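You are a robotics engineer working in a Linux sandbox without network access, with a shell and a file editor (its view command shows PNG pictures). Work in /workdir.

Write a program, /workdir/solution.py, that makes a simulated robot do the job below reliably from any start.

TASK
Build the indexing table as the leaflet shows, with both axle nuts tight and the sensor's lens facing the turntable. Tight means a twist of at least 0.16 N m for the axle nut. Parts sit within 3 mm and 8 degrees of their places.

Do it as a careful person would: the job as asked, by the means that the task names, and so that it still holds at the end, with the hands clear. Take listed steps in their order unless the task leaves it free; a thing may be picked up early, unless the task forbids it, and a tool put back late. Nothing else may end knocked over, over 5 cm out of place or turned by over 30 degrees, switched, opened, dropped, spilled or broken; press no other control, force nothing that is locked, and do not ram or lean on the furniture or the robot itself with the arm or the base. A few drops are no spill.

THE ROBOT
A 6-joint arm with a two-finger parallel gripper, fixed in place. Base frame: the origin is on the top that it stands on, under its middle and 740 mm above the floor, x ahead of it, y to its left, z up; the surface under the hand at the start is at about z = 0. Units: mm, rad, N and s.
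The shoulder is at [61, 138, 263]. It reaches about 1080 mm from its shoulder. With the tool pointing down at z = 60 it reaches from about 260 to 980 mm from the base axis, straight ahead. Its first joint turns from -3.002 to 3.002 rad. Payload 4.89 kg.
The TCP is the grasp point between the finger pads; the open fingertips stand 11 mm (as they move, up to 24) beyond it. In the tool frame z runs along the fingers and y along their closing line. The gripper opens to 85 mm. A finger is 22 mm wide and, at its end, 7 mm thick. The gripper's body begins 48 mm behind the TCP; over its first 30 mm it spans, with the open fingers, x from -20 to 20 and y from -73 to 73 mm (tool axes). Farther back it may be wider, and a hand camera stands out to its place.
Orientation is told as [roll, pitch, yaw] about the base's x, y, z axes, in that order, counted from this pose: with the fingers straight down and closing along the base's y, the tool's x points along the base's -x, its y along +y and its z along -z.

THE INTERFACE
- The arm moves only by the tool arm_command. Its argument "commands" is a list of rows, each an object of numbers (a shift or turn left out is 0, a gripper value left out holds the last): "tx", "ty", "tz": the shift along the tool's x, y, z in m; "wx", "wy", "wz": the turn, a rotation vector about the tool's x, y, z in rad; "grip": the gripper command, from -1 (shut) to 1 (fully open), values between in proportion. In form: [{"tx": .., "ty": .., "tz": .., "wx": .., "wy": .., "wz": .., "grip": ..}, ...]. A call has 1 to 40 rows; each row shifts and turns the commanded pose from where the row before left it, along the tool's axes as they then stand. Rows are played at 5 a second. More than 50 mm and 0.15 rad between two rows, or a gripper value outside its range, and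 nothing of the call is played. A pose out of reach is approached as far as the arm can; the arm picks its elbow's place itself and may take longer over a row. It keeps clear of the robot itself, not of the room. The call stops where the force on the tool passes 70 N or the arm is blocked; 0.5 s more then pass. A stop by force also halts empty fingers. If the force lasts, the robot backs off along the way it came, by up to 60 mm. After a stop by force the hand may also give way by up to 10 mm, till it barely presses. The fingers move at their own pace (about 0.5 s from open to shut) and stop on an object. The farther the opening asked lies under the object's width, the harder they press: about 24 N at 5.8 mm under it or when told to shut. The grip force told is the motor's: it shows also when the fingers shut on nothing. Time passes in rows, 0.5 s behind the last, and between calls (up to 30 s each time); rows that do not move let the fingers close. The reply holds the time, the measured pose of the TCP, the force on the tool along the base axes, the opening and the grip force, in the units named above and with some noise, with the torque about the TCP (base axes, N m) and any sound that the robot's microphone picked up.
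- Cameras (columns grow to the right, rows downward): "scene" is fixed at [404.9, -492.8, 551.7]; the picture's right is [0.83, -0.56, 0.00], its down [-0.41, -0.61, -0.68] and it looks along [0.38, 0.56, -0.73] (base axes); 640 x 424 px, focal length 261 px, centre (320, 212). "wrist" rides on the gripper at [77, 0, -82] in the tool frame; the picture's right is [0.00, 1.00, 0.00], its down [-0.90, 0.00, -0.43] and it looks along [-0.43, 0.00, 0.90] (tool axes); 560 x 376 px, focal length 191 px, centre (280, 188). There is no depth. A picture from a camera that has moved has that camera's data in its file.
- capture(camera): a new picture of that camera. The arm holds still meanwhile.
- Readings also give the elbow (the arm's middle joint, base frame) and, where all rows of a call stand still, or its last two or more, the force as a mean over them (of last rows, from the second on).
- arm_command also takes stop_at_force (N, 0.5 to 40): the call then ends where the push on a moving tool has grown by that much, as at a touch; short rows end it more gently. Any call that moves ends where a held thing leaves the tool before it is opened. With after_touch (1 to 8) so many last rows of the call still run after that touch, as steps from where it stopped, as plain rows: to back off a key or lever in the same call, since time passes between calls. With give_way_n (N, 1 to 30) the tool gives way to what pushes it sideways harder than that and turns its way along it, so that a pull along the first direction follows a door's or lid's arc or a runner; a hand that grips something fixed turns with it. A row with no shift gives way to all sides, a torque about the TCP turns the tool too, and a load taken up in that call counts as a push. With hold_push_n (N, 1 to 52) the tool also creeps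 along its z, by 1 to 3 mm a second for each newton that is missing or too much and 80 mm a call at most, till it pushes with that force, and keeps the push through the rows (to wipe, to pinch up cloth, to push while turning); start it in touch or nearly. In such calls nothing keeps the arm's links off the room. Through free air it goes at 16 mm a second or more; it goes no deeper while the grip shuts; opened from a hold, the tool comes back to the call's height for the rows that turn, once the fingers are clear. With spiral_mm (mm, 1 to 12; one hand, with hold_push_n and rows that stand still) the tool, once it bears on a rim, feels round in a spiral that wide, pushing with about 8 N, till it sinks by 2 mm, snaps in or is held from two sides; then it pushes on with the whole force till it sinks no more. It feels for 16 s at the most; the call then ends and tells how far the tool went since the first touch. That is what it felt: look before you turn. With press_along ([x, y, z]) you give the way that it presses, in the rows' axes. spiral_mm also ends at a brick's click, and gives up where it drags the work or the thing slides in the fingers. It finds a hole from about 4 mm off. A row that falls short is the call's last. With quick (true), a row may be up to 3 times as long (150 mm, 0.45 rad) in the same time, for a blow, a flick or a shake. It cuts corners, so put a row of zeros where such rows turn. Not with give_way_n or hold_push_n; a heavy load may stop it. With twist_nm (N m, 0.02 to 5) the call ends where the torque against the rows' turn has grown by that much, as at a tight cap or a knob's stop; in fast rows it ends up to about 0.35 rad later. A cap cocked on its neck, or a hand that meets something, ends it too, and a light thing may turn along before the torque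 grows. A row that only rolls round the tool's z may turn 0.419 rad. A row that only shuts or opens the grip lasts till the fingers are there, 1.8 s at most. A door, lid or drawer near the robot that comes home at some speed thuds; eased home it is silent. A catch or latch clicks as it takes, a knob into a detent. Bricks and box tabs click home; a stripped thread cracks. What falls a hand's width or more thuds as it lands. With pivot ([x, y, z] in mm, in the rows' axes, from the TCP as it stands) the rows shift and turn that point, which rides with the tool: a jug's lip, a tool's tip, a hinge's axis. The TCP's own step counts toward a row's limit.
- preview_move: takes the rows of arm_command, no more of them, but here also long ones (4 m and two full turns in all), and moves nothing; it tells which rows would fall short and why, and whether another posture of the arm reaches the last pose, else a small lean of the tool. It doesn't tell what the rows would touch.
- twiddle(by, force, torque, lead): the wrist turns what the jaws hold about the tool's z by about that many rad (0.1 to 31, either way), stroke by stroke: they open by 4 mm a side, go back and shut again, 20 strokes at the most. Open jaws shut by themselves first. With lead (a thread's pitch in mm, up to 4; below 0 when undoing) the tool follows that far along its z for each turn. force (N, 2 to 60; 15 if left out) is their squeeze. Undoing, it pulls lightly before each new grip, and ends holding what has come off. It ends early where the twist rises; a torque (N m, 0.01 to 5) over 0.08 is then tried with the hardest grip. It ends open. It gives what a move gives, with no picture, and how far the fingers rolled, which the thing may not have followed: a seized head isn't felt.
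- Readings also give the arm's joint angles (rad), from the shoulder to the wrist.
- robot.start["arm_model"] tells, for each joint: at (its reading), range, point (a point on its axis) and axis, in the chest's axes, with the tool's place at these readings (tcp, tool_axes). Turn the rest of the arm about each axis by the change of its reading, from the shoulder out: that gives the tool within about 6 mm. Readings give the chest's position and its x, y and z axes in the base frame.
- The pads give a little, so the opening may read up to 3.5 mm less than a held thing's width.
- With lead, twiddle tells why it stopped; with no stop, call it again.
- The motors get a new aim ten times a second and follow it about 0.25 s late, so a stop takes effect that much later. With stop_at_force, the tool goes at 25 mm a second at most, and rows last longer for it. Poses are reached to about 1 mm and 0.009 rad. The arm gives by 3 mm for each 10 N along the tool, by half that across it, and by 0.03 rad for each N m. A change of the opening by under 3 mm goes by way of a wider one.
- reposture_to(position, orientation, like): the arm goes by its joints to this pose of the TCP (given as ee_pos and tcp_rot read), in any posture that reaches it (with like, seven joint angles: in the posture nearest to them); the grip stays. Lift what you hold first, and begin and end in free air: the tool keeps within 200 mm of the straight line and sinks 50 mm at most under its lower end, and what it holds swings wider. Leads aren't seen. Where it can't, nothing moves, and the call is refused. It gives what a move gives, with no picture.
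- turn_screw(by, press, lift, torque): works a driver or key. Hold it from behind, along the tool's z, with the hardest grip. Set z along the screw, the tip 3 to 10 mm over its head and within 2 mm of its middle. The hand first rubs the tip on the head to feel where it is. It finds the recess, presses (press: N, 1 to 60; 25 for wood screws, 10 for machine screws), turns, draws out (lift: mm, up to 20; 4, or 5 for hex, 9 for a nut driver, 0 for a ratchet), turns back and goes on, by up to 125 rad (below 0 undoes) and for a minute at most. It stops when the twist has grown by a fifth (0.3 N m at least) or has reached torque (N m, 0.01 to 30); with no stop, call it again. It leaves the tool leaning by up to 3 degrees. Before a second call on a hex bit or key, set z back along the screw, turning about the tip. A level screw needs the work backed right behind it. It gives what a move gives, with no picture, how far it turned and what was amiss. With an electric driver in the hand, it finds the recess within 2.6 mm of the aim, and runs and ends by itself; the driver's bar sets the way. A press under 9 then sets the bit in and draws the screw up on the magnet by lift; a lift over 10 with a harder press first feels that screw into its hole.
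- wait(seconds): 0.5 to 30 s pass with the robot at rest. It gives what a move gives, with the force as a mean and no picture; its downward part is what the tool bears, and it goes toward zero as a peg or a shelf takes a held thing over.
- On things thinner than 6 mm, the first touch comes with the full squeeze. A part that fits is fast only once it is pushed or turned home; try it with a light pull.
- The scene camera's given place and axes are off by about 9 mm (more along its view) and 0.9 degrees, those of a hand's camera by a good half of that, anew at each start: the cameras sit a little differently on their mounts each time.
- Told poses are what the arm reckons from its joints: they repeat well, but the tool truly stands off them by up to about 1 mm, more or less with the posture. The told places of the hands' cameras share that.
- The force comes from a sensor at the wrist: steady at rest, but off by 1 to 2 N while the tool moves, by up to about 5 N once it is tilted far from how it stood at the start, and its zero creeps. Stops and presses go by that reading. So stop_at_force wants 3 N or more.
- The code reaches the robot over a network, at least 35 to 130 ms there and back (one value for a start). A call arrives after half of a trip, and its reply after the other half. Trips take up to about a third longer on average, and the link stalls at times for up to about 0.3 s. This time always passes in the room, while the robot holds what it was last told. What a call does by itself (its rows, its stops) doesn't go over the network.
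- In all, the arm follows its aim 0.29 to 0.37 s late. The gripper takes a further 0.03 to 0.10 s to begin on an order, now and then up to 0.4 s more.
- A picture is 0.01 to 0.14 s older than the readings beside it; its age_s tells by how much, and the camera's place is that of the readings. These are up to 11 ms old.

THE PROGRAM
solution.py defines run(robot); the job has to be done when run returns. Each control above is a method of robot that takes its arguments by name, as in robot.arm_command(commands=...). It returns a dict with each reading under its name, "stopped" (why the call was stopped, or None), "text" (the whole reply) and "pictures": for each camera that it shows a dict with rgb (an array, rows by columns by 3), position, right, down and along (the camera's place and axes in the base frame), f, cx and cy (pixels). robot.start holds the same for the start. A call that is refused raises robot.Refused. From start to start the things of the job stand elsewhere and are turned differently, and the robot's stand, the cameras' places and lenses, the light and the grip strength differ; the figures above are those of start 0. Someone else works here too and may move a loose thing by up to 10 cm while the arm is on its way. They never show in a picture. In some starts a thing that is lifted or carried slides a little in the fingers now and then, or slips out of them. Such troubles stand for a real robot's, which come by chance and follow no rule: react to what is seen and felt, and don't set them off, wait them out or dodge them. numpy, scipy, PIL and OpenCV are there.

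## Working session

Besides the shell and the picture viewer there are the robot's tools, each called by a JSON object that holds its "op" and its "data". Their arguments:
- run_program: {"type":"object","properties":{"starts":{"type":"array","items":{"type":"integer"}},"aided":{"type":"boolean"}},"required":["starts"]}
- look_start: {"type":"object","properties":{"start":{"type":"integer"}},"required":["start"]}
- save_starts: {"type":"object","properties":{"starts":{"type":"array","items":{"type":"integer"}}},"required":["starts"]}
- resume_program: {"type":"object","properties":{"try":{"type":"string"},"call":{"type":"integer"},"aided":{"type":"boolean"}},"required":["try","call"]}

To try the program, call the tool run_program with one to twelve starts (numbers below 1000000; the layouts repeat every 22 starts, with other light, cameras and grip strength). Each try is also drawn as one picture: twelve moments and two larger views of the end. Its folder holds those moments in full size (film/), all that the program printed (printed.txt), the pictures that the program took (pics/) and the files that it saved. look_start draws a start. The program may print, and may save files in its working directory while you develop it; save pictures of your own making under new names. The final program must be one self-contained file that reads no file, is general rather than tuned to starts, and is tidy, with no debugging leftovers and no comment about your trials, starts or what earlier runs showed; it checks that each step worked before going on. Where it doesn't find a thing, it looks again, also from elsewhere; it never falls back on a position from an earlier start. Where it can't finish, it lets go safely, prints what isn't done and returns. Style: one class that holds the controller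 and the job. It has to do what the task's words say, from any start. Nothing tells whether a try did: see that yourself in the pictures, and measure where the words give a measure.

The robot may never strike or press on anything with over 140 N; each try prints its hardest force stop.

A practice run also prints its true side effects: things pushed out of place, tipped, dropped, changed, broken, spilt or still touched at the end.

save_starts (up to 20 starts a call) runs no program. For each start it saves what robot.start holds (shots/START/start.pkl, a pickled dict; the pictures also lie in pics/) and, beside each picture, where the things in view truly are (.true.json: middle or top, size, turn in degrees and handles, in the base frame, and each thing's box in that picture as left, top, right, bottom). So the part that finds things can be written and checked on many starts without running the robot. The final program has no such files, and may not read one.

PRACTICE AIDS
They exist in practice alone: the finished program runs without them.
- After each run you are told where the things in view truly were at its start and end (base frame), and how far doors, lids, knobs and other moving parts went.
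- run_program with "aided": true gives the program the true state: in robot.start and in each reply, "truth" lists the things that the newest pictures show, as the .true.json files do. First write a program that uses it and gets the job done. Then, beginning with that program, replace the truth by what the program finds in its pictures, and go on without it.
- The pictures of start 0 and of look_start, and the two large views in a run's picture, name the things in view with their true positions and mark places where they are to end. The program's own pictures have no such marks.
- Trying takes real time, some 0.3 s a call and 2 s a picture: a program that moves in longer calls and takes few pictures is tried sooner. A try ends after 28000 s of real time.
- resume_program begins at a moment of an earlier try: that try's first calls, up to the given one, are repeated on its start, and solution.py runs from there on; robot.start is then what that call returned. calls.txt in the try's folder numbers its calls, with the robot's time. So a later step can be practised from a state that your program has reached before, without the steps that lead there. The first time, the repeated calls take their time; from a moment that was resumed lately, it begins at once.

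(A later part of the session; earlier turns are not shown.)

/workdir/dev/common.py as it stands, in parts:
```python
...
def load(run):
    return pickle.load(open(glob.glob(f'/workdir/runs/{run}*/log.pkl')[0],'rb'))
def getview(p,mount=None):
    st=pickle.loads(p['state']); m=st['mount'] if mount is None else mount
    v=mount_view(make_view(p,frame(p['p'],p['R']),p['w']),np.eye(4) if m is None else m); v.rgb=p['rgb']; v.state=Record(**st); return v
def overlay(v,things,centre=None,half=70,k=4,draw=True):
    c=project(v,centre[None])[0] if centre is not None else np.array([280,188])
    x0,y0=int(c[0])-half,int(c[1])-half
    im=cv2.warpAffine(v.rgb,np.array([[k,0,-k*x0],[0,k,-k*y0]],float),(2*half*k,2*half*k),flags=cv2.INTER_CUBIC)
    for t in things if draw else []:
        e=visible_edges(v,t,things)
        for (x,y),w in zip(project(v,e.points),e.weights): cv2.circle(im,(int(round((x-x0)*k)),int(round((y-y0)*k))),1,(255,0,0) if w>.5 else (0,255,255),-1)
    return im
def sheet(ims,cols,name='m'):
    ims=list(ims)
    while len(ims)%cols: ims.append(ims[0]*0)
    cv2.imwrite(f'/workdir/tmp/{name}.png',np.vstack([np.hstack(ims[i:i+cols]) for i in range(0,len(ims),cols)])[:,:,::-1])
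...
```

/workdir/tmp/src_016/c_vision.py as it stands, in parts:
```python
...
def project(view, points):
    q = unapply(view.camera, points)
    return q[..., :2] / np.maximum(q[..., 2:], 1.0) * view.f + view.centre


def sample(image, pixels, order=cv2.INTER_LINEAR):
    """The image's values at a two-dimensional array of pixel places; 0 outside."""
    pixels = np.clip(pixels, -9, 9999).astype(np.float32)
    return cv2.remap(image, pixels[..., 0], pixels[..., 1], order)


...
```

```bash
cd /workdir && sed -n 331,800p src/e_job.py
```

```text
        move = self.way_out(thing)
        self.go(raised(self.aim, move[2]), 10)
        if move[:2].any():
            self.follow([coordinates(placed(*move[:2], 0) @ self.aim)])

    def see_carried(self, view):
        """Updates how the carried part lies in the fingers."""
        thing = self.carried
        thing.pose = self.tool @ self.held
        found = locate_held(view, thing)
        if found.quality < 0.35:
            raise RuntimeError(f"the {thing.kind} lies askew in the fingers")
        thing.pose, self.held = found.pose, np.linalg.inv(self.tool) @ found.pose

    def push_home(self, seat):
        """Lowers the carried part onto its seat, feeling round and wiggling it where it sticks."""
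        for short, remedy in ((1.5, "spiral"), (2, "wiggle"), (3, "spiral"), (3, "wiggle"), (3, None)):
            self.go(raised(self.aim, (seat - self.tool @ self.held)[2, 3] - 3), 2, stop_at_force=TOUCH)
            pose = self.tool @ self.held
            if gap(pose, seat) > 4.5:
                raise RuntimeError(f"the {self.carried.kind} has missed its peg")
            if pose[2, 3] < seat[2, 3] + short:
                return
            press = {"hold_push_n": 9, "press_along": (-self.tool[2, :3]).tolist()}
            if remedy == "spiral":
                self.play(5 * [STILL], spiral_mm=3, **press)
            elif remedy == "wiggle":
                swings = [motion_about(pose[:3, 3], np.r_[np.zeros(5), 0.07 * np.sin(phase)]) @ self.aim
                          for phase in np.linspace(0, FULL, 16)]
                self.play(self.rows(swings), **press)
            self.aim = self.tool
        raise RuntimeError(f"the {self.carried.kind} does not go home")

    def place(self, step):
        """Puts the carried part on its peg and checks that it sits there."""
        kind = step.kind
        rests = THREAD_START if kind == "nut" else 0.0
        turn = placed(0, 0, 0, self.best_placing(kind, self.seat_of(step), self.held, self.built)[1])
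        self.travel(raised(self.seat_of(step) @ turn @ np.linalg.inv(self.held), step.peg + 20))
        view = self.look()
        self.see_carried(view)
        self.see_built([view], [self.carried])
        seat = self.seat_of(step) @ turn
        goal = seat @ np.linalg.inv(self.held)
        if not reachable(goal) or self.merits([goal], PARTS[kind].width, self.built)[0] < -15:
            raise RuntimeError(f"the {kind} needs another grip")
        self.go(raised(goal, step.peg + 4), 4, stop_at_force=TOUCH)
        self.settle(goal, self.held[:3, 3])
        self.push_home(raised(seat, rests))
        self.release()
        thing, excess = self.see_on_peg(step, seat, rests)
        if excess > SEATED:
            self.loose.append(thing)
            raise RuntimeError(f"the {kind} sits {excess:.0f} mm too high")
        thing.pose = placed(*self.seat_of(step)[:3, 3] + [0, 0, rests], yaw_of(thing.pose))
        self.built.append(thing)

    def release(self):
        self.carried = None
        self.grip(self.opening + 10)
        self.follow([coordinates(raised(self.tool, 45))])

    def set_down(self):
        """Lays the carried part on a bare place of the mat."""
        thing, spot = self.carried, self.free_spot(self.carried.kind)
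        thing.pose = spot @ placed(0, 0, 0, self.best_placing(thing.kind, spot, self.held, self.others(), FULL / 24)[1])
        self.travel(raised(thing.pose @ np.linalg.inv(self.held), 35))
        self.go(raised(self.aim, -38), 2, stop_at_force=TOUCH)
        self.loose.append(thing)
        self.release()

    def let_go(self):
        """Leaves the hand empty, after a step went wrong."""
        if self.carried:
            self.set_down()

    def fit_part(self, step):
        self.let_go()
        self.pick(step)
        self.place(step)

    def twist(self):
        """Twists the nut between the fingers as hard as they can, and tells the highest torque."""
        idle = self.robot.wait(seconds=0.5)["moment"][2]
        self.grip(0)
        torques = [0.0, 0.0]
        while len(torques) < 18 and sorted(torques)[-2] < 1.3 * TIGHT:
            torques.append(self.note(self.robot.arm_command(commands=3 * [{"wz": 0.025}]))["moment"][2] - idle)
        self.grip(PARTS["nut"].width + 14)
        return sorted(torques)[-2]

    def tighten(self, step):
        """Runs the nut that rests on the thread down to its seat and twists it tight."""
        nut, seat = self.built[-1], self.seat_of(step)
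        grasp = grasp_pose("nut", seat, polar(seat[:3, 3])[0], 0)
        self.travel(raised(grasp, 35), grasp[2, 3] + 35)
        self.go(raised(grasp, THREAD_START + 3), 4, stop_at_force=TOUCH)
        for _ in range(4):
            self.go(raised(self.aim, max(grasp[2, 3] + 4 - self.aim[2, 3], 0)))
            self.settle(grasp)
            reply = self.note(self.robot.twiddle(by=18, force=20, torque=0.2, lead=THREAD_LEAD))
            self.aim = self.tool
            if reply["stopped"]:
                break
        self.follow([coordinates(raised(grasp, 1))])
        self.settle(grasp)
        torque = self.twist()
        self.follow([coordinates(raised(self.tool, 45))])
        self.built.pop()
        try:
            excess = self.see_on_peg(step, seat)[1]
        finally:
            self.built.append(nut)
        print("TORQUE", torque, excess)
        if torque < TIGHT or excess > SEATED:
            raise RuntimeError("the nut is not tight on its seat")
        nut.pose = self.seat_of(step)

    # ---- the whole job

    def persist(self, action, attempts):
        """Calls action(attempt) till it goes through; the last trouble is passed on."""
        for attempt in range(attempts):
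            try:
                return action(attempt)
            except (RuntimeError, self.robot.Refused) as trouble:
                if attempt == attempts - 1:
                    raise
                print(f"Trying again: {trouble}.")

    def withdraw(self):
        self.let_go()
        self.travel(tool_pose(from_polar(self.bearing, 560, 240), self.bearing, 0.3))

    def build(self):
        left = list(STEPS)
        try:
            self.persist(self.survey, 3)
            for step in STEPS:
                self.persist(lambda _: self.fit_part(step), 6)
                if step.kind == "nut":
                    self.persist(lambda _: self.tighten(step), 2)
                left.remove(step)
            print("Done: the indexing table is built.")
        except (RuntimeError, self.robot.Refused) as trouble:
            print(f"Not done: {', '.join(step.kind for step in left)}, because {trouble}.")
        try:
            self.persist(lambda _: self.withdraw(), 3)
        except (RuntimeError, self.robot.Refused) as trouble:
            print(f"The hand is not clear, because {trouble}.")


def run(robot):
    TableBuilder(robot).build()
```

```bash
cd /workdir && cat dev/wrap.py dev/mk.sh dev/common.py dev/x_drop.py dev/mock.py dev/mocks.sh dev/show.sh dev/sum.sh dev/slides.sh; ls runs | tail -40; du -sh runs; df -h . | tail -1
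```

```text
# ===== DEV WRAPPER
import pickle, time, traceback, sys
np.set_printoptions(suppress=True, precision=2, linewidth=200)
NAMES={'indexer base':'base','workpiece nest':'nest','axle nut':'nut','optical sensor':'sensor'}
def truths(T):
    T=T['things'] if isinstance(T,dict) else T
    for t in T or []:
        k=NAMES.get(t['name'],t['name'])
        if k not in PARTS: continue
        P=placed(*t['centre'][:2],t['foot_top_z'][0],np.radians(t['yaw']))
        if k=='drive wheel': P=P@placed(-11.4,0,0)
        if k=='sensor': P=P@placed(-2,0,0)
        yield Record(kind=k,pose=P,tilt=t.get('tilt'))
def ps(P): return f"[{P[0,3]:.2f} {P[1,3]:.2f} {P[2,3]:.2f} y{np.degrees(yaw_of(P)):.1f} t{np.degrees(np.arccos(min(abs(P[2,2]),1))):.1f}]"
class Spy:
    def __init__(s,r):
        s.r=r; s.start=r.start; s.Refused=r.Refused; s.log=[]; s.n=0; s.last=r.start; s.job=None; s.truth=None
    def __getattr__(s,name):
        def call(**kw):
            d=getattr(s.r,name)(**kw); s.n+=1
            f=sys._getframe(1); who=[]
            while f and len(who)<4:
                if f.f_code.co_name not in('play','<listcomp>','w','<genexpr>'): who.append(f.f_code.co_name)
                f=f.f_back
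            who='<'.join(who[:3])
            if name=='capture':
                pic=dict(d['pictures'][kw['camera']]); j=s.job; s.truth=d.get('truth')
                pic.update(name=who,p=j.tool[:3,3].copy(),R=j.tool[:3,:3].copy(),w=j.opening,truth=d.get('truth'),q=s.last.get('joint angles'),call=s.n,
                    state=pickle.dumps({k:v for k,v in j.__dict__.items() if k in('mount','loose','built','held','bearing','carried')}))
                print(f"#{s.n} PIC {len(s.log)} {who}"); s.log.append(pic)
            elif name=='preview_move': print(f"#{s.n} preview",d['text'][:200])
            else:
                s.last=d
                o={k:v for k,v in kw.items() if k not in('commands','seconds')}
                print(f"#{s.n} t{d['time_s']:.0f} {who} n{len(kw.get('commands',[]))} {o or ''} p{d['ee_pos']} r{d['tcp_rot']} F{d['contact_force']} M{d['moment'][2]} w{d['grip_width']} g{d['grasp_force']}",(d['stopped'] or '')[:70])
                if name=='twiddle' or 'hold_push_n' in kw or 'twist_nm' in kw or any(w in d['text'] for w in('sound','thud','click','crack','short')): print('    TEXT',' | '.join(l for l in d['text'].split('\n') if not l.startswith(('time_s','ee_pos','tcp_rot','contact_f','grip_w','joint a','elbow','chest','grasp_f'))))
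            return d
        return call
def hook(name,show):
    g=globals(); f=g[name]
    def w(*a,**k):
        r=f(*a,**k); c=sys._getframe(1).f_code.co_name
        if hasattr(TableBuilder,c) or c=='still_there': show(c,a,r)
        return r
    g[name]=w
def run(robot):
    spy=Spy(robot); job=spy.job=TableBuilder(spy); t0=time.time()
    def showfit(c,a,r):
        t=a[1][0] if isinstance(a[1],list) else a[1]
        T=[x for x in truths(spy.truth) if x.kind==t.kind]; T=T and min(T,key=lambda x:gap(x.pose,r.pose))
        print(f"    FIT {c} {t.kind} q{r.quality:.2f} n{r.seen:.0f} {ps(r.pose)} d{r.pose[:3,3]-t.pose[:3,3]} dy{np.degrees(wrap(yaw_of(r.pose)-yaw_of(t.pose))):.1f}",T and f"TRUE {ps(T.pose)} {T.tilt}" or '')
    hook('locate',showfit); hook('fit',showfit); hook('locate_held',showfit)
    sop=TableBuilder.see_on_peg
    def see_on_peg(s,*a):
        t,h=sop(s,*a); T=[x for x in truths(spy.truth) if x.kind==t.kind]; T=T and min(T,key=lambda x:gap(x.pose,t.pose))
        print(f"    PEG {t.kind} h{h:.2f} {ps(t.pose)}",T and f"TRUE {ps(T.pose)} {T.tilt}" or ''); return t,h
    TableBuilder.see_on_peg=see_on_peg
    hook('detect',lambda c,a,r:print('    DETECT',[(t.kind,ps(t.pose)) for t in r]))
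    hook('calibrate',lambda c,a,r:print('    MOUNT',r[:3,3],Rotation.from_matrix(r[:3,:3]).as_rotvec()*100,ps(a[1][0].pose)))
    try: DEVMAIN(job) if 'DEVMAIN' in globals() else job.build()
    except Exception: print(traceback.format_exc())
    pickle.dump(spy.log,open('log.pkl','wb'))
    print('REAL',time.time()-t0,'calls',spy.n); print('\n'*3000)
#!/bin/bash
cd /workdir; cat src/*.py dev/wrap.py "$@" > solution.py; python -c "import ast;ast.parse(open('solution.py').read())"
import pickle,sys,json,time,glob,os
exec(''.join(open(f).read() for f in sorted(glob.glob('/workdir/src/*.py'))))
np.set_printoptions(suppress=True,precision=2,linewidth=190)
NAMES={'indexer base':'base','workpiece nest':'nest','axle nut':'nut','optical sensor':'sensor'}
def truths(T):
    T=T['things'] if isinstance(T,dict) else T
    for t in T:
        if t['name']=='leaflet': continue
        k=NAMES.get(t['name'],t['name']); P=placed(*t['centre'][:2],t['foot_top_z'][0],np.radians(t['yaw']))
        if k=='drive wheel': P=P@placed(-11.4,0,0)
        if k=='sensor': P=P@placed(-2,0,0)
        yield Record(kind=k,pose=P)
def load(run):
    return pickle.load(open(glob.glob(f'/workdir/runs/{run}*/log.pkl')[0],'rb'))
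def getview(p,mount=None):
    st=pickle.loads(p['state']); m=st['mount'] if mount is None else mount
    v=mount_view(make_view(p,frame(p['p'],p['R']),p['w']),np.eye(4) if m is None else m); v.rgb=p['rgb']; v.state=Record(**st); return v
def overlay(v,things,centre=None,half=70,k=4,draw=True):
    c=project(v,centre[None])[0] if centre is not None else np.array([280,188])
    x0,y0=int(c[0])-half,int(c[1])-half
    im=cv2.warpAffine(v.rgb,np.array([[k,0,-k*x0],[0,k,-k*y0]],float),(2*half*k,2*half*k),flags=cv2.INTER_CUBIC)
    for t in things if draw else []:
        e=visible_edges(v,t,things)
        for (x,y),w in zip(project(v,e.points),e.weights): cv2.circle(im,(int(round((x-x0)*k)),int(round((y-y0)*k))),1,(255,0,0) if w>.5 else (0,255,255),-1)
    return im
def sheet(ims,cols,name='m'):
    ims=list(ims)
    while len(ims)%cols: ims.append(ims[0]*0)
    cv2.imwrite(f'/workdir/tmp/{name}.png',np.vstack([np.hstack(ims[i:i+cols]) for i in range(0,len(ims),cols)])[:,:,::-1])
def ps(P): return f"[{P[0,3]:.2f} {P[1,3]:.2f} {P[2,3]:.2f} y{np.degrees(yaw_of(P)):.1f} t{np.degrees(np.arccos(min(abs(P[2,2]),1))):.1f}]"
def DEVMAIN(job):
    rng=np.random.default_rng(int(job.tool[0,3]*10)%1000)
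    job.survey(0)
    for kind in ['long spacer','short spacer','nut','nest','hand wheel','nest','sensor','nut','nest','nest','turntable','star wheel','drive wheel']*2:
        step=[s for s in STEPS if s.kind==kind][0]; step=leaflet_step(kind,'base',(0,0,30),10)
        if not any(t.kind==kind for t in job.loose): continue
        try:
            job.pick(step)
        except RuntimeError as e: print('EXP pick fail',e); continue
        spots=np.array([[from_polar(job.bearing+side/d,d,5) for side in range(-260,261,20)] for d in range(400,820,20)])
        room=job.room_at(spots,job.others()); spot=spots.reshape(-1,3)[room.argmax()]
        low=rng.random()<.4; z=job.tool[2,3]+10 if low else CRUISE
        way=turn_z(rng.uniform(0,6.28))[:,0]; run=(40 if low else 100)
        c=coordinates(job.tool); P=tool_pose([*spot[:2],z],polar(spot)[0]+c[3]-c[0],c[4],c[5])
        try:
            job.travel(placed(*-way*run)@P)
        except RuntimeError as e: print('EXP fail',e); job.let_go(); continue
        job.carried=None
        rows=job.rows([placed(*way*(run+40))@job.aim],42); rows[0 if low else 2]['grip']=(job.opening+6)/42.5-1
        job.play(rows+[STILL]*8); at=job.tool.copy()
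        v=job.look_from(tool_pose([*spot[:2],220],polar(spot)[0],.3))
        T=[t for t in truths(job.robot.truth) if t.kind==kind and all(gap(t.pose,o.pose)>4 for o in job.loose)]
        print('EXP',kind,'LOW' if low else 'HIGH','room %.0f'%room.max(),[(t.tilt,'z%.0f'%t.pose[2,3],'off %.0f'%gap(t.pose,P)) for t in T])
        job.update_loose([v])
# kinematic mock: python dev/mock.py START [event ...]
exec(open('/workdir/dev/common.py').read()); truths0=truths
exec(open('/workdir/dev/wrap.py').read())
COL={'base':(80,83,87),'long spacer':(200,170,60),'short spacer':(180,50,60),'drive wheel':(215,115,50),'star wheel':(215,215,205),'hand wheel':(40,90,180),'turntable':(160,160,152),'nut':(200,200,192),'nest':(45,45,44),'sensor':(210,170,40)}
def loops(s):
    if not hasattr(s,'loops'):
        xs,ys=np.arange(-135,135,.2),np.arange(-80,80,.2)
        s.loops=[np.c_[xs[l[:,0,0]],ys[l[:,0,1]]] for l in (cv2.approxPolyDP(l,.7,True) for l in cv2.findContours((s.shape(*np.meshgrid(xs,ys))<.1-s.bevel*.7).astype('uint8'),cv2.RETR_LIST,1)[0])]
    return s.loops
class Mock:
    class Refused(Exception): pass
    def __init__(s,n,events):
        s.start=pickle.load(open(f'/workdir/shots/{n}/start.pkl','rb')); s.T=[]; s.events=events
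        for f in glob.glob(f'/workdir/shots/{n}/**/*.true.json',recursive=True):
            s.T+=[t for t in truths0(json.load(open(f))) if all(gap(t.pose,o.pose)>5 for o in s.T)]
        s.P=tool_pose(s.start['ee_pos'],*s.start['tcp_rot'][::-1]); s.w=85; s.h=None; s.t=0; s.pic=s.start['pictures']['wrist']; s.mz=0; s.grabs=0
        s.c=np.linalg.inv(s.P)@make_view(s.pic,s.P,85).told; s.base=[t for t in s.T if t.kind=='base'][0]
    def reply(s,stopped=None):
        return dict(stopped=stopped,text='',time_s=s.t,ee_pos=s.P[:3,3].round(1).tolist(),tcp_rot=Rotation.from_matrix(s.P[:3,:3]@DOWN).as_euler('xyz').round(3).tolist(),contact_force=[0,0,0],moment=[0,0,s.mz],grip_width=round(s.w,1),grasp_force=0)
    def floor(s,t):
        if t.pose[2,2]<.9:
            lo=min(apply(t.pose,np.c_[o.xy,np.full(len(o.xy),z)])[:,2].min() for o in MODELS[t.kind] for z in(o.low,o.high)); return t.pose[2,3]-lo
        for st in STEPS:
            if st.kind==t.kind:
                p=apply([o for o in s.T if o.kind==st.onto][0].pose,np.array(st.seat,float)); d=np.hypot(*(p[:2]-t.pose[:2,3]))
                if d<2: return p[2]+(7-getattr(t,'screwed',0) if t.kind=='nut' else 0)
                if d<12: return p[2]+st.peg
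        return 0
    def arm_command(s,commands,**kw):
        assert 1<=len(commands)<=40; json.dumps([commands,kw])
        for r in commands:
            v=np.array([r.get(k,0) for k in('tx','ty','tz','wx','wy','wz')])*[1000,1000,1000,1,1,1]; s.t+=.2
            assert np.linalg.norm(v[:3])<=50 and np.linalg.norm(v[3:])<=.15,r
            s.P=s.P@motion_about(np.zeros(3),v); s.mz=.22*(v[5]>0 and s.h is not None)
            if s.h:
                s.h.pose=s.P@s.held; d=s.floor(s.h)-s.h.pose[2,3]
                if d>0.3 and v[:3].any(): s.P=raised(s.P,d); s.h.pose=s.P@s.held; return s.reply('force')
                if s.h.pose[2,3]>60 and s.grabs in s.events: s.events.pop(s.grabs)(s)
            if 'grip' in r:
                w=(r['grip']+1)*42.5
                if w>s.w and s.h:
                    t=s.h; s.h=None; k=abs(t.pose[2,:3]).argmax(); a=t.pose[:3,k]*np.sign(t.pose[2,k])
                    t.pose=motion_about(t.pose[:3,3],np.r_[0,0,0,np.cross(a,[0,0,1])])@t.pose; t.pose=raised(t.pose,s.floor(t)-t.pose[2,3])
                elif not s.h:
                    for t in s.T:
                        c=unapply(s.P,apply(t.pose,np.array([0,0,PARTS[t.kind].grip_low+4])))
                        if w<PARTS[t.kind].width<s.w and abs(c[0])<12 and abs(c[1])<10 and -10<c[2]<26:
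                            s.h=t; s.held=np.linalg.inv(s.P)@t.pose; s.held[1,3]-=c[1]; s.grabs+=1
                s.w=PARTS[s.h.kind].width if s.h else w
        s.t+=.5; return s.reply()
    def wait(s,seconds): s.t+=seconds; s.mz=0; return s.reply()
    def twiddle(s,by,force,torque,lead):
        t=min((t for t in s.T if t.kind=='nut'),key=lambda t:gap(t.pose,s.P)); d=np.clip(by/6.28*lead,-getattr(t,'screwed',0),7-getattr(t,'screwed',0))
        t.screwed=getattr(t,'screwed',0)+d; t.pose=raised(t.pose,-d); s.P=raised(s.P,-d); s.w=44
        return s.reply('twist' if t.screwed>6.99 else None)
    def capture(s,camera):
        told=s.P@s.c; v=Record(camera=told@motion_about(np.zeros(3),np.r_[3,-4,6,.005,-.004,.003]),f=s.pic['f']*2,centre=np.array([559.5,375.5]))
        im=np.full((752,1120,3),(110,108,100),'uint8')
        def poly(L,c):
            if all((unapply(v.camera,l)[:,2]>5).all() for l in L): cv2.fillPoly(im,[(project(v,l)*16).round().astype('int32') for l in L],tuple(map(float,c)),shift=4)
        M=placed(*s.base.pose[:2,3],0,round(polar(s.base.pose[:3,3])[0]/1.57)*np.pi/2)
        for x in range(-500,500,50):
            for y in range(-300,200,50): poly([apply(M,np.array([[x,y,0],[x+51,y,0],[x+51,y+51,0],[x,y+51,0.]]))],(98,116,102))
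        S=[]
        for t in s.T:
            for o in MODELS[t.kind]:
                zs=np.r_[np.arange(o.low,o.high,.7),o.high]
                for z in zs:
                    c=np.array(COL[t.kind])*(1 if z==o.high or z==0 and t.pose[2,2]<.5 else .7) if o.high>o.low else (230,230,220) if t.kind=='base' else (15,15,15)
                    if t.kind=='base' and z>12.5: c=np.array((170,170,160))*(1 if z==o.high else .7)
                    eye=unapply(t.pose,v.camera[:3,3])[2]
                    S.append((t.pose[2,3]+z+.01*(o.high==o.low) if t.pose[2,2]>.9 else t.pose[2,3]+20-.01*abs(z+.01*(o.high==o.low)-eye),[apply(t.pose,np.c_[l,np.full(len(l),z)]) for l in loops(o)],c))
        for _,L,c in sorted(S,key=lambda e:e[0]): poly(L,c)
        im=cv2.resize(im,(560,376),interpolation=cv2.INTER_AREA)
        return dict(pictures=dict(wrist=dict(s.pic,rgb=im,position=told[:3,3],right=told[:3,0],down=told[:3,1],along=told[:3,2])))
def drop(pose):
    def f(s): s.h.pose=pose(s); s.h=None; s.w=0
    return f
def slide(*v):
    def f(s): s.held=motion_about(np.array([0,0,18.]),np.array(v,float))@s.held
    return f
os.chdir('/workdir/tmp'); m=Mock(int(sys.argv[1]),eval(sys.argv[2]) if len(sys.argv)>2 else {}); run(m)
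for t in m.T: print('END',t.kind,ps(np.linalg.inv(m.base.pose)@t.pose))
#!/bin/bash
cd /workdir; export OMP_NUM_THREADS=1
(python dev/mock.py $1 "${2:-dict()}" > tmp/mockA.txt 2>&1 & python dev/mock.py $3 "${4:-dict()}" > tmp/mockB.txt 2>&1; wait)
for f in tmp/mock[AB].txt; do grep -A18 Traceback $f | grep -v '^$'; grep 'Trying\|REAL\|Not done\|Done' $f; grep END $f | sed 's/END //; s/\.[0-9]*//g' | tr '\n' ' '; echo; done
#!/bin/bash
# show.sh run [from] [to]
grep -v '^$' /workdir/runs/$1*/printed.txt | awk -v a=${2:-0} -v b=${3:-99999} '/^#/{n=substr($1,2)+0} n>=a&&n<=b' | cut -c1-${4:-400}
#!/bin/bash
for d in /workdir/runs/$1*; do echo == $d; grep -h -A22 'Traceback' $d/printed.txt | grep -v '^$\|~~\|\^\^' | tail -6; grep -h "^#\|${2:-NONE}\|Trying\|TORQUE\|REAL\|thud\|crack\|Not done\|Done" $d/printed.txt | awk '/^#/{n=$1;next}{print n,$0}' | cut -c1-170; done
#!/bin/bash
for d in /workdir/runs/$1*; do grep -h 'see_carried' $d/printed.txt | python3 -c "
import sys,re
for l in sys.stdin:
    m=re.search(r'see_carried (.*) q(\S+) n.* t(\S+)\] d\[(.*?)\] dy(\S+) (?:.*\] (\S+))?$',l)
    d=[float(x) for x in m[4].split()]
    if max(map(abs,d))>1.2 or float(m[3])>1 or float(m[6] or 0)>2 or float(m[2])<.45 or abs(float(m[5]))>1.5: print('$d'[14:],m[1],'q',m[2],'tilt',m[3],'true',m[6],'d',d,'dy',m[5])
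"; grep -v '^$' $d/printed.txt | awk -v d=$d '/see_carried/{c=$3" "$4} /spiral_mm/{n=$1; getline; sub(/.*first touch/,""); print "   spiral",substr(d,15),n,c,substr($0,1,22)}'; done
003_start0
004_start0
005_start0
006_start0
007_start0
008_start1
008_start2
009_start0
010_start0
011_start0
012_start1
012_start2
012_start3
012_start4
013_start1
013_start2
013_start3
013_start4
014_start10
014_start11
014_start12
014_start5
014_start6
014_start7
014_start8
014_start9
015_start0
015_start3
015_start4
015_start7
016_start13
016_start14
016_start15
016_start16
016_start17
016_start18
016_start19
016_start20
016_start21
2.3G	runs
/dev/vda        252G  3.7G   78G   5% /
```

```bash
cd /workdir && ls runs/016_start16 runs/016_start21; tail -50 runs/016_start16/printed.txt; tail -40 runs/016_start21/printed.txt
```

```text
runs/016_start16:
calls.txt
film
film.png
log.pkl
pics
printed.txt
solution.py

runs/016_start21:
calls.txt
film
film.png
log.pkl
pics
printed.txt
solution.py
```

```bash
cd /workdir && dev/show.sh 016_start16 115 150 220; echo; dev/sum.sh 016_start21
```

```text
#115 t234 follow<release<place n4  p[200.2, 599.4, 124.0] r[-0.002, -0.114, 1.166] F[0.5, -0.1, 0.8] M0.0 w51.6 g0.1 
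#116 t236 follow<travel<look_from n5  p[257.9, 583.5, 134.6] r[-0.002, -0.114, 1.164] F[0.1, 0.5, -0.2] M0.01 w51.6 g0.1 
#117 PIC 34 look<look_from<see_on_peg
    FIT see_built base q0.83 n257 [200.33 509.30 -0.70 y89.9 t0.0] d[ 0.34 -0.07  0.03] dy-0.0 TRUE [200.00 509.00 0.00 y90.0 t0.0] 0
    FIT see_built drive wheel q0.85 n90 [200.55 599.44 21.30 y89.5 t0.0] d[-0.02  0.14  0.  ] dy-0.1 TRUE [199.80 599.60 22.00 y89.0 t0.0] 0
    FIT see_built star wheel q0.80 n85 [200.37 499.24 28.30 y0.5 t0.0] d[ 0.06 -0.07  0.  ] dy0.1 TRUE [200.00 499.00 29.00 y90.0 t0.0] 0
    PEG hand wheel h0.10 [200.57 599.31 55.40 y-0.9 t0.0] TRUE [200.00 599.00 56.00 y89.0 t0.0] 0
#118 t240 follow<travel<pick n14  p[129.1, 218.9, 124.8] r[-0.002, 0.356, 1.492] F[0.0, -0.6, -0.6] M0.02 w51.6 g0.1 
#119 t241 grip<pick<fit_part n2  p[129.1, 218.9, 124.8] r[-0.002, 0.356, 1.492] F[-0.6, -0.4, -0.4] M0.05 w58.8 g0.0 
#120 PIC 35 look<pick<fit_part
    FIT pick turntable q0.83 n167 [123.91 205.60 -0.85 y7.2 t0.0] d[ 0.24 -0.   -0.  ] dy0.7 TRUE [123.00 205.00 0.00 y96.0 t0.0] 0
#121 t243 follow<pick<fit_part n4  p[123.8, 208.0, 76.3] r[0.003, 0.361, 1.494] F[-1.0, -0.2, -0.7] M0.06 w58.8 g0.1 
#122 t246 go<pick<fit_part n13 {'stop_at_force': 7.0} p[123.2, 207.3, 31.8] r[0.004, 0.363, 1.494] F[-0.5, -0.2, -0.4] M0.04 w58.8 g0.1 
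#123 PIC 36 look<pick<fit_part
    FIT pick turntable q0.88 n310 [123.59 205.63 -1.11 y6.4 t0.0] d[-0.32  0.03 -0.26] dy-0.9 TRUE [123.00 205.00 0.00 y96.0 t0.0] 0
    FIT pick turntable q0.91 n143 [123.59 205.63 -1.11 y6.4 t0.0] d[-0.32  0.03 -0.26] dy-0.9 TRUE [123.00 205.00 0.00 y96.0 t0.0] 0
#124 t248 grip<pick<fit_part n2  p[123.0, 207.3, 31.5] r[0.003, 0.363, 1.499] F[-0.5, -0.1, -1.4] M0.05 w41.5 g22.6 
#125 PIC 37 look<pick<fit_part
    FIT pick turntable q0.90 n128 [122.78 205.24 -1.11 y6.1 t0.0] d[-0.8  -0.39  0.  ] dy-0.3 TRUE [123.00 205.00 0.00 y96.0 t0.0] 0
#126 t250 go<pick<fit_part n3  p[123.1, 207.4, 42.1] r[0.003, 0.363, 1.499] F[0.1, -0.3, -4.1] M0.0 w41.5 g22.5 
#127 t252 follow<pick<fit_part n3  p[141.7, 225.9, 41.0] r[0.003, 0.363, 1.499] F[-0.4, -0.9, -4.0] M0.04 w41.5 g22.4 
#128 t254 follow<travel<place n13  p[187.1, 427.4, 152.5] r[-0.002, 0.363, 1.433] F[-0.4, -1.9, -1.9] M0.01 w0.0 g18.9 stopped in row 10: the held thing left the tool; the commanded pose is
Trying again: the turntable has slipped out of the fingers.
#129 t257 follow<travel<overview n8  p[240.9, 649.6, 239.8] r[-0.004, 0.304, 1.302] F[-0.3, -0.7, -0.7] M0.01 w0.0 g19.2 
#130 t258 grip<overview<find n2  p[241.0, 649.5, 239.8] r[-0.004, 0.304, 1.302] F[-0.4, -0.5, -0.6] M0.0 w84.7 g0.1 
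#131 PIC 38 look<overview<find
#132 t261 follow<travel<look_from n7  p[291.0, 828.7, 240.6] r[0.003, 0.0, 1.297] F[-0.1, 0.0, -0.2] M-0.01 w84.7 g0.1 
#133 PIC 39 look<look_from<overview
#134 t264 follow<travel<look_from n11  p[193.3, 482.9, 238.9] r[-0.002, 0.297, 1.295] F[-0.2, -0.1, -0.9] M0.01 w84.7 g0.1 
#135 PIC 40 look<look_from<overview
#136 t266 follow<travel<look_from n7  p[148.8, 317.7, 241.1] r[0.002, 0.604, 1.304] F[-0.5, 0.0, -1.5] M0.06 w84.7 g0.1 
#137 PIC 41 look<look_from<overview
    FIT still_there nest q0.47 n100 [332.85 575.30 -0.85 y-0.0 t0.0] d[-0.63  0.11  0.  ] dy0.0 TRUE [333.00 575.00 0.00 y-39.0 t0.0] 0
    FIT still_there nest q0.44 n102 [331.34 380.27 -0.85 y0.0 t0.0] d[-0.13 -0.12  0.  ] dy0.0 TRUE [332.00 380.00 0.00 y162.0 t0.0] 0
    FIT still_there nest q0.74 n102 [75.31 535.36 -0.85 y0.0 t0.0] d[ 0.04 -0.35  0.  ] dy0.0 TRUE [75.00 536.00 0.00 y-65.0 t0.0] 0
    FIT still_there nut q0.72 n47 [398.73 842.16 -0.85 y-0.0 t0.0] d[ 0.01  0.45 -0.  ] dy0.0 TRUE [400.00 842.00 0.00 y160.0 t0.0] 0
    FIT still_there nut q0.88 n47 [382.73 786.72 -0.85 y-0.0 t0.0] d[ 0.12  0.13 -0.  ] dy0.0 TRUE [383.00 787.00 0.00 y2.0 t0.0] 0
    FIT still_there sensor q0.65 n53 [209.34 327.64 -0.85 y-110.0 t0.0] d[0.7  0.35 0.  ] dy1.5 TRUE [208.75 326.85 0.00 y-112.0 t0.0] 0
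    FIT still_there nest q0.42 n103 [410.86 542.99 -0.85 y-0.0 t0.0] d[-0.78  0.02  0.  ] dy0.0 TRUE [412.00 543.00 0.00 y102.0 t0.0] 0
    DETECT []
#138 t271 follow<travel<overview n11  p[242.5, 655.1, 240.4] r[-0.002, 0.298, 0.398] F[0.8, -0.3, -0.3] M-0.03 w84.7 g0.0 
#139 t272 grip<overview<find n2  p[242.2, 655.1, 240.4] r[-0.002, 0.297, 0.398] F[0.4, -0.2, 0.3] M0.0 w84.7 g0.0 
#140 PIC 42 look<overview<find
#141 t274 follow<travel<look_from n7  p[289.8, 828.1, 239.8] r[0.005, 0.005, 0.399] F[-0.3, 0.2, -0.7] M0.01 w84.7 g0.0 
#142 PIC 43 look<look_from<overview
#143 t277 follow<travel<look_from n11  p[194.4, 481.9, 239.6] r[0.0, 0.297, 0.407] F[0.8, 0.1, -0.6] M-0.02 w84.7 g0.0 
#144 PIC 44 look<look_from<overview
#145 t280 follow<travel<look_from n7  p[147.1, 317.8, 241.1] r[0.0, 0.604, 0.393] F[-0.3, 0.5, -0.5] M0.04 w84.7 g0.1 
#146 PIC 45 look<look_from<overview
    FIT still_there nest q0.51 n88 [333.59 575.64 -0.85 y-0.0 t0.0] d[ 0.1   0.45 -0.  ] dy-0.0 TRUE [333.00 575.00 0.00 y-39.0 t0.0] 0
    FIT still_there nest q0.50 n104 [331.27 381.34 -0.85 y0.0 t0.0] d[-0.2   0.95 -0.  ] dy0.0 TRUE [332.00 380.00 0.00 y162.0 t0.0] 0
    FIT still_there nest q0.69 n100 [75.46 535.69 -0.85 y0.0 t0.0] d[ 0.18 -0.02  0.  ] dy0.0 TRUE [75.00 536.00 0.00 y-65.0 t0.0] 0
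    FIT still_there nut q0.91 n48 [399.49 841.65 -0.85 y-0.0 t0.0] d[ 0.77 -0.07 -0.  ] dy0.0 TRUE [400.00 842.00 0.00 y160.0 t0.0] 0
    FIT still_there nut q0.91 n47 [383.16 786.82 -0.85 y-0.0 t0.0] d[ 0.55  0.23 -0.  ] dy0.0 TRUE [383.00 787.00 0.00 y2.0 t0.0] 0
    FIT still_there sensor q0.64 n53 [209.71 327.55 -0.85 y-110.2 t0.0] d[1.07 0.26 0.  ] dy1.3 TRUE [208.75 326.85 0.00 y-112.0 t0.0] 0
    FIT still_there nest q0.59 n104 [411.11 543.49 -0.85 y-0.0 t0.0] d[-0.53  0.52  0.  ] dy0.0 TRUE [412.00 543.00 0.00 y102.0 t0.0] 0
    DETECT []
#147 t285 follow<travel<overview n14  p[241.2, 654.7, 239.6] r[0.0, 0.3, 1.999] F[-0.7, -0.4, -0.3] M0.06 w84.7 g0.1 
#148 t286 grip<overview<find n2  p[241.3, 654.6, 239.7] r[0.0, 0.298, 1.999] F[-0.6, -0.9, -0.6] M0.07 w84.7 g0.0 
#149 PIC 46 look<overview<find
#150 t288 follow<travel<look_from n7  p[289.1, 829.0, 240.0] r[0.0, 0.0, 2.004] F[0.3, 0.1, -0.6] M0.0 w84.7 g0.0 

== /workdir/runs/016_start21
#177 TORQUE 0.29000000000000004 -0.432536423219759
#220 TORQUE 0.24 -0.8474039489607171
#314 Trying again: something is in the way of the fingers at the sensor.
#328 Trying again: something is in the way of the fingers at the sensor.
#342 Trying again: something is in the way of the fingers at the sensor.
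#356 Trying again: something is in the way of the fingers at the sensor.
#370 Trying again: something is in the way of the fingers at the sensor.
#384 Not done: sensor, because something is in the way of the fingers at the sensor.
#385 REAL 777.302324295044 calls 385
```

View /workdir/runs/016_start16/film.png

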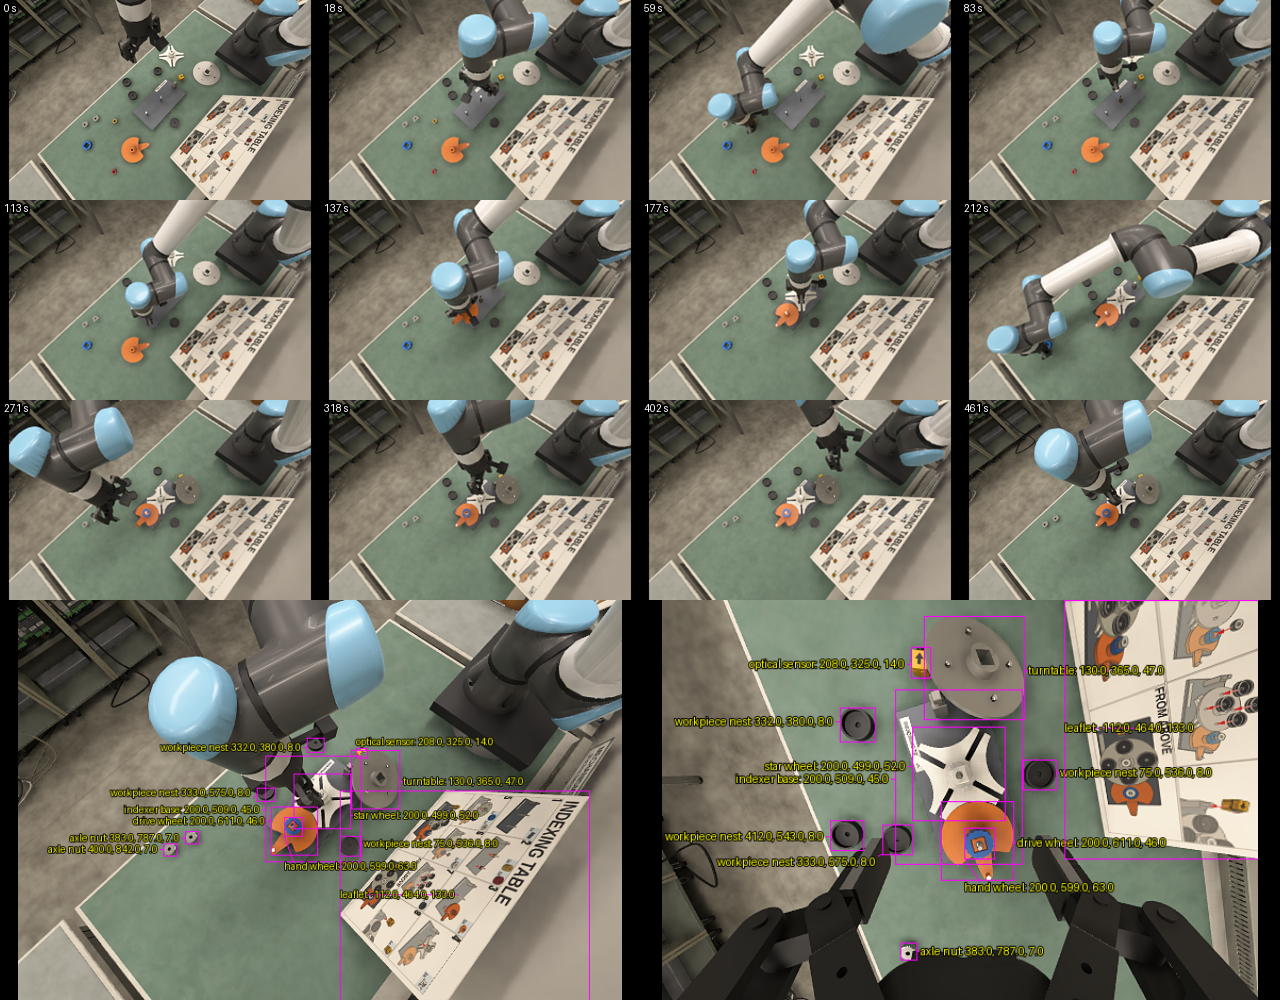

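View /workdir/runs/016_start21/film.png

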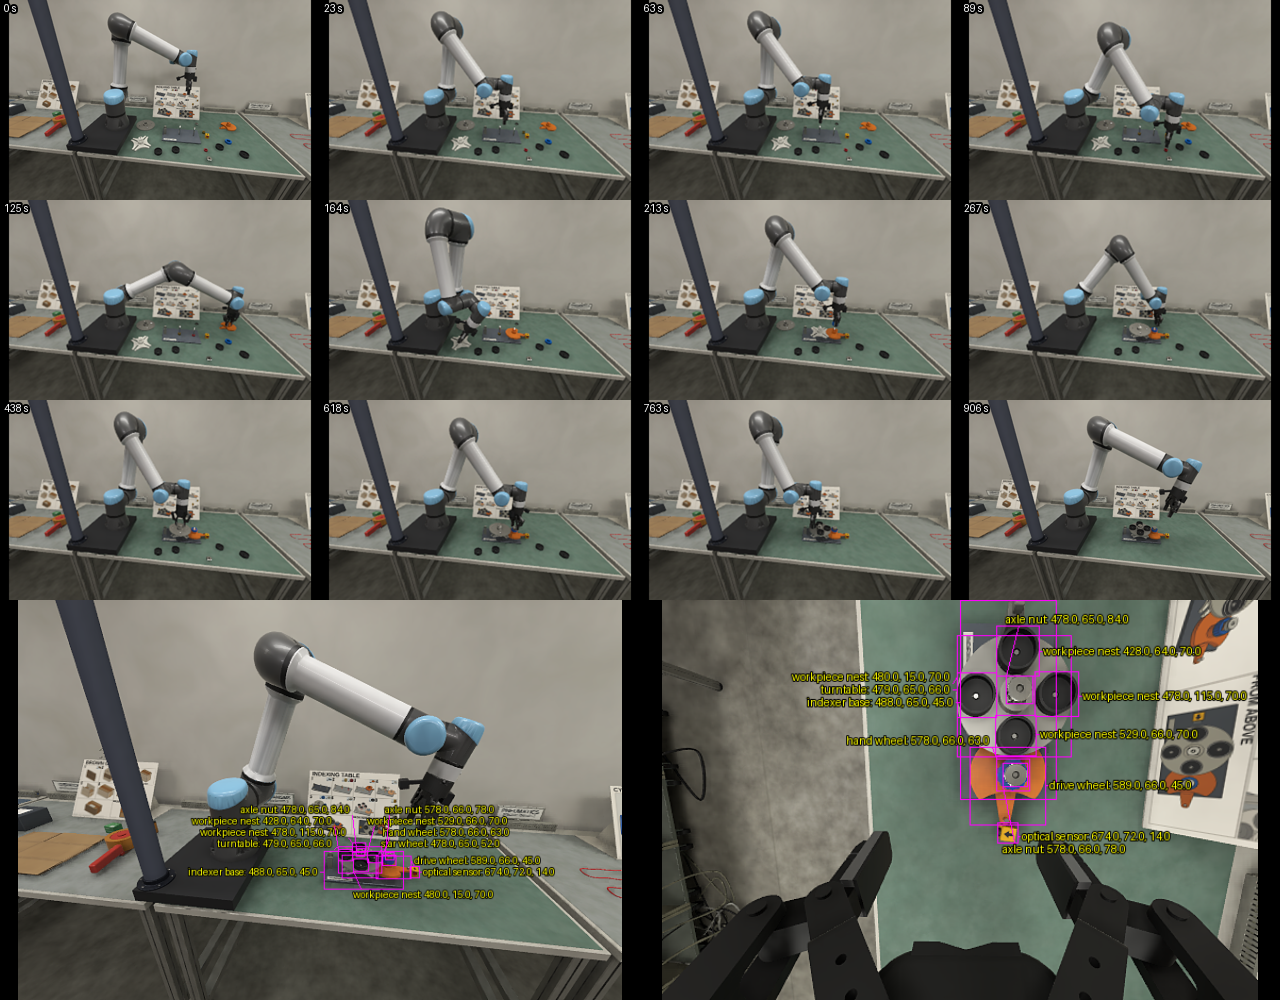

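```bash
cd /workdir && cat > tmp/t1.py <<'E'
exec(open('/workdir/dev/common.py').read())
s=pickle.load(open('shots/0/start.pkl','rb'))
am=s['arm_model']; print([j['range'] for j in am['joints']] if 'joints' in am else am)
best={}
for r in ['015_start0','015_start3','015_start4','015_start7']:
    L=load(r)
    for i,p in enumerate(L):
        T=p['truth']; T=T['things'] if isinstance(T,dict) else T
        v=None
        for t in T or []:
            if (t.get('tilt') or 0)>60 and t['name']!='leaflet':
                v=v or getview(p); c=np.array(t['centre'],float)
                if sample(v.clear,project(v,c[None,None]),0)[0,0]:
                    best.setdefault((r,t['name'],round(c[0]/30),round(c[1]/30),t['tilt']),[]).append((np.linalg.norm(v.camera[:3,3]-c),i,overlay(v,[],c,24,5,False)))
ims=[]
for k,l in best.items():
    l.sort(key=lambda e:e[0]); print(k,[(int(e[0]),e[1]) for e in l[:4]])
    if 'spacer' not in k[1]: ims+=[e[2] for e in l[:4 if 'sensor' in k[1] else 2]]
sheet(ims,6)
E
python tmp/t1.py
```

```text
{'at': [-0.00925, 0.07086, 0.0, 1.95459, 2.02528, 1.57149, -0.00698], 'range': [[-2.96706, 2.96706], [-1.65806, 1.95477], [0.0, 0.0], [0.03491, 2.86234], [-1.15192, 4.76475], [-2.96706, 2.96706], [-3.05433, 3.05433]], 'point': [[60.0, 0.0, 0.0], [61.3, 138.0, 0.0], [61.3, 138.0, 0.0], [90.1, 6.7, 424.0], [442.3, 3.5, 251.8], [443.5, 130.5, 251.8], [543.4, 129.5, 151.8]], 'axis': [[0.0, 0.0, 1.0], [0.0092, 1.0, 0.0], [0.0, 0.0, 0.0], [0.0092, 1.0, 0.0], [-0.0092, -1.0, 0.0], [-1.0, 0.0092, 0.0002], [-0.0002, -0.0007, -1.0]], 'slides': [False, False, False, False, False, False, False], 'tcp': [543.4, 129.4, 9.8], 'tool_axes': [[-1.0, 0.0021, 0.0002], [0.0021, 1.0, -0.0007], [-0.0002, -0.0007, -1.0]]}
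('015_start0', 'axle nut', 27, 8, 180) [(194, 57), (195, 58), (201, 89), (219, 61)]
('015_start0', 'axle nut', 24, 4, 180) [(113, 57), (113, 58), (119, 82), (120, 64)]
('015_start0', 'optical sensor', 30, -5, 90) [(318, 80), (416, 81), (423, 89), (451, 86)]
('015_start3', 'short spacer', 3, 24, 180) [(136, 106), (136, 107), (153, 93), (153, 94)]
('015_start3', 'hand wheel', 9, 26, 90) [(237, 80), (270, 88), (299, 79), (300, 83)]
('015_start3', 'hand wheel', 9, 24, 180) [(212, 97), (212, 98), (255, 92), (274, 96)]
('015_start4', 'short spacer', 12, 23, 180) [(123, 62), (123, 63), (139, 36), (205, 26)]
('015_start4', 'axle nut', 10, 25, 180) [(105, 72), (105, 73), (121, 66), (122, 36)]
('015_start4', 'short spacer', 12, 24, 180) [(113, 72), (113, 73), (128, 76), (128, 77)]
('015_start7', 'optical sensor', 20, -1, 71) [(200, 36), (252, 40), (300, 35), (301, 39)]
('015_start7', 'axle nut', 23, 0, 180) [(102, 65), (102, 66), (121, 85), (121, 86)]
('015_start7', 'optical sensor', 20, -1, 79) [(114, 45), (115, 46), (192, 44), (299, 43)]
('015_start7', 'optical sensor', 19, -1, 79) [(186, 92), (191, 84), (192, 68), (196, 76)]
('015_start7', 'short spacer', 22, 8, 180) [(159, 76), (159, 77), (175, 89), (175, 90)]
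```

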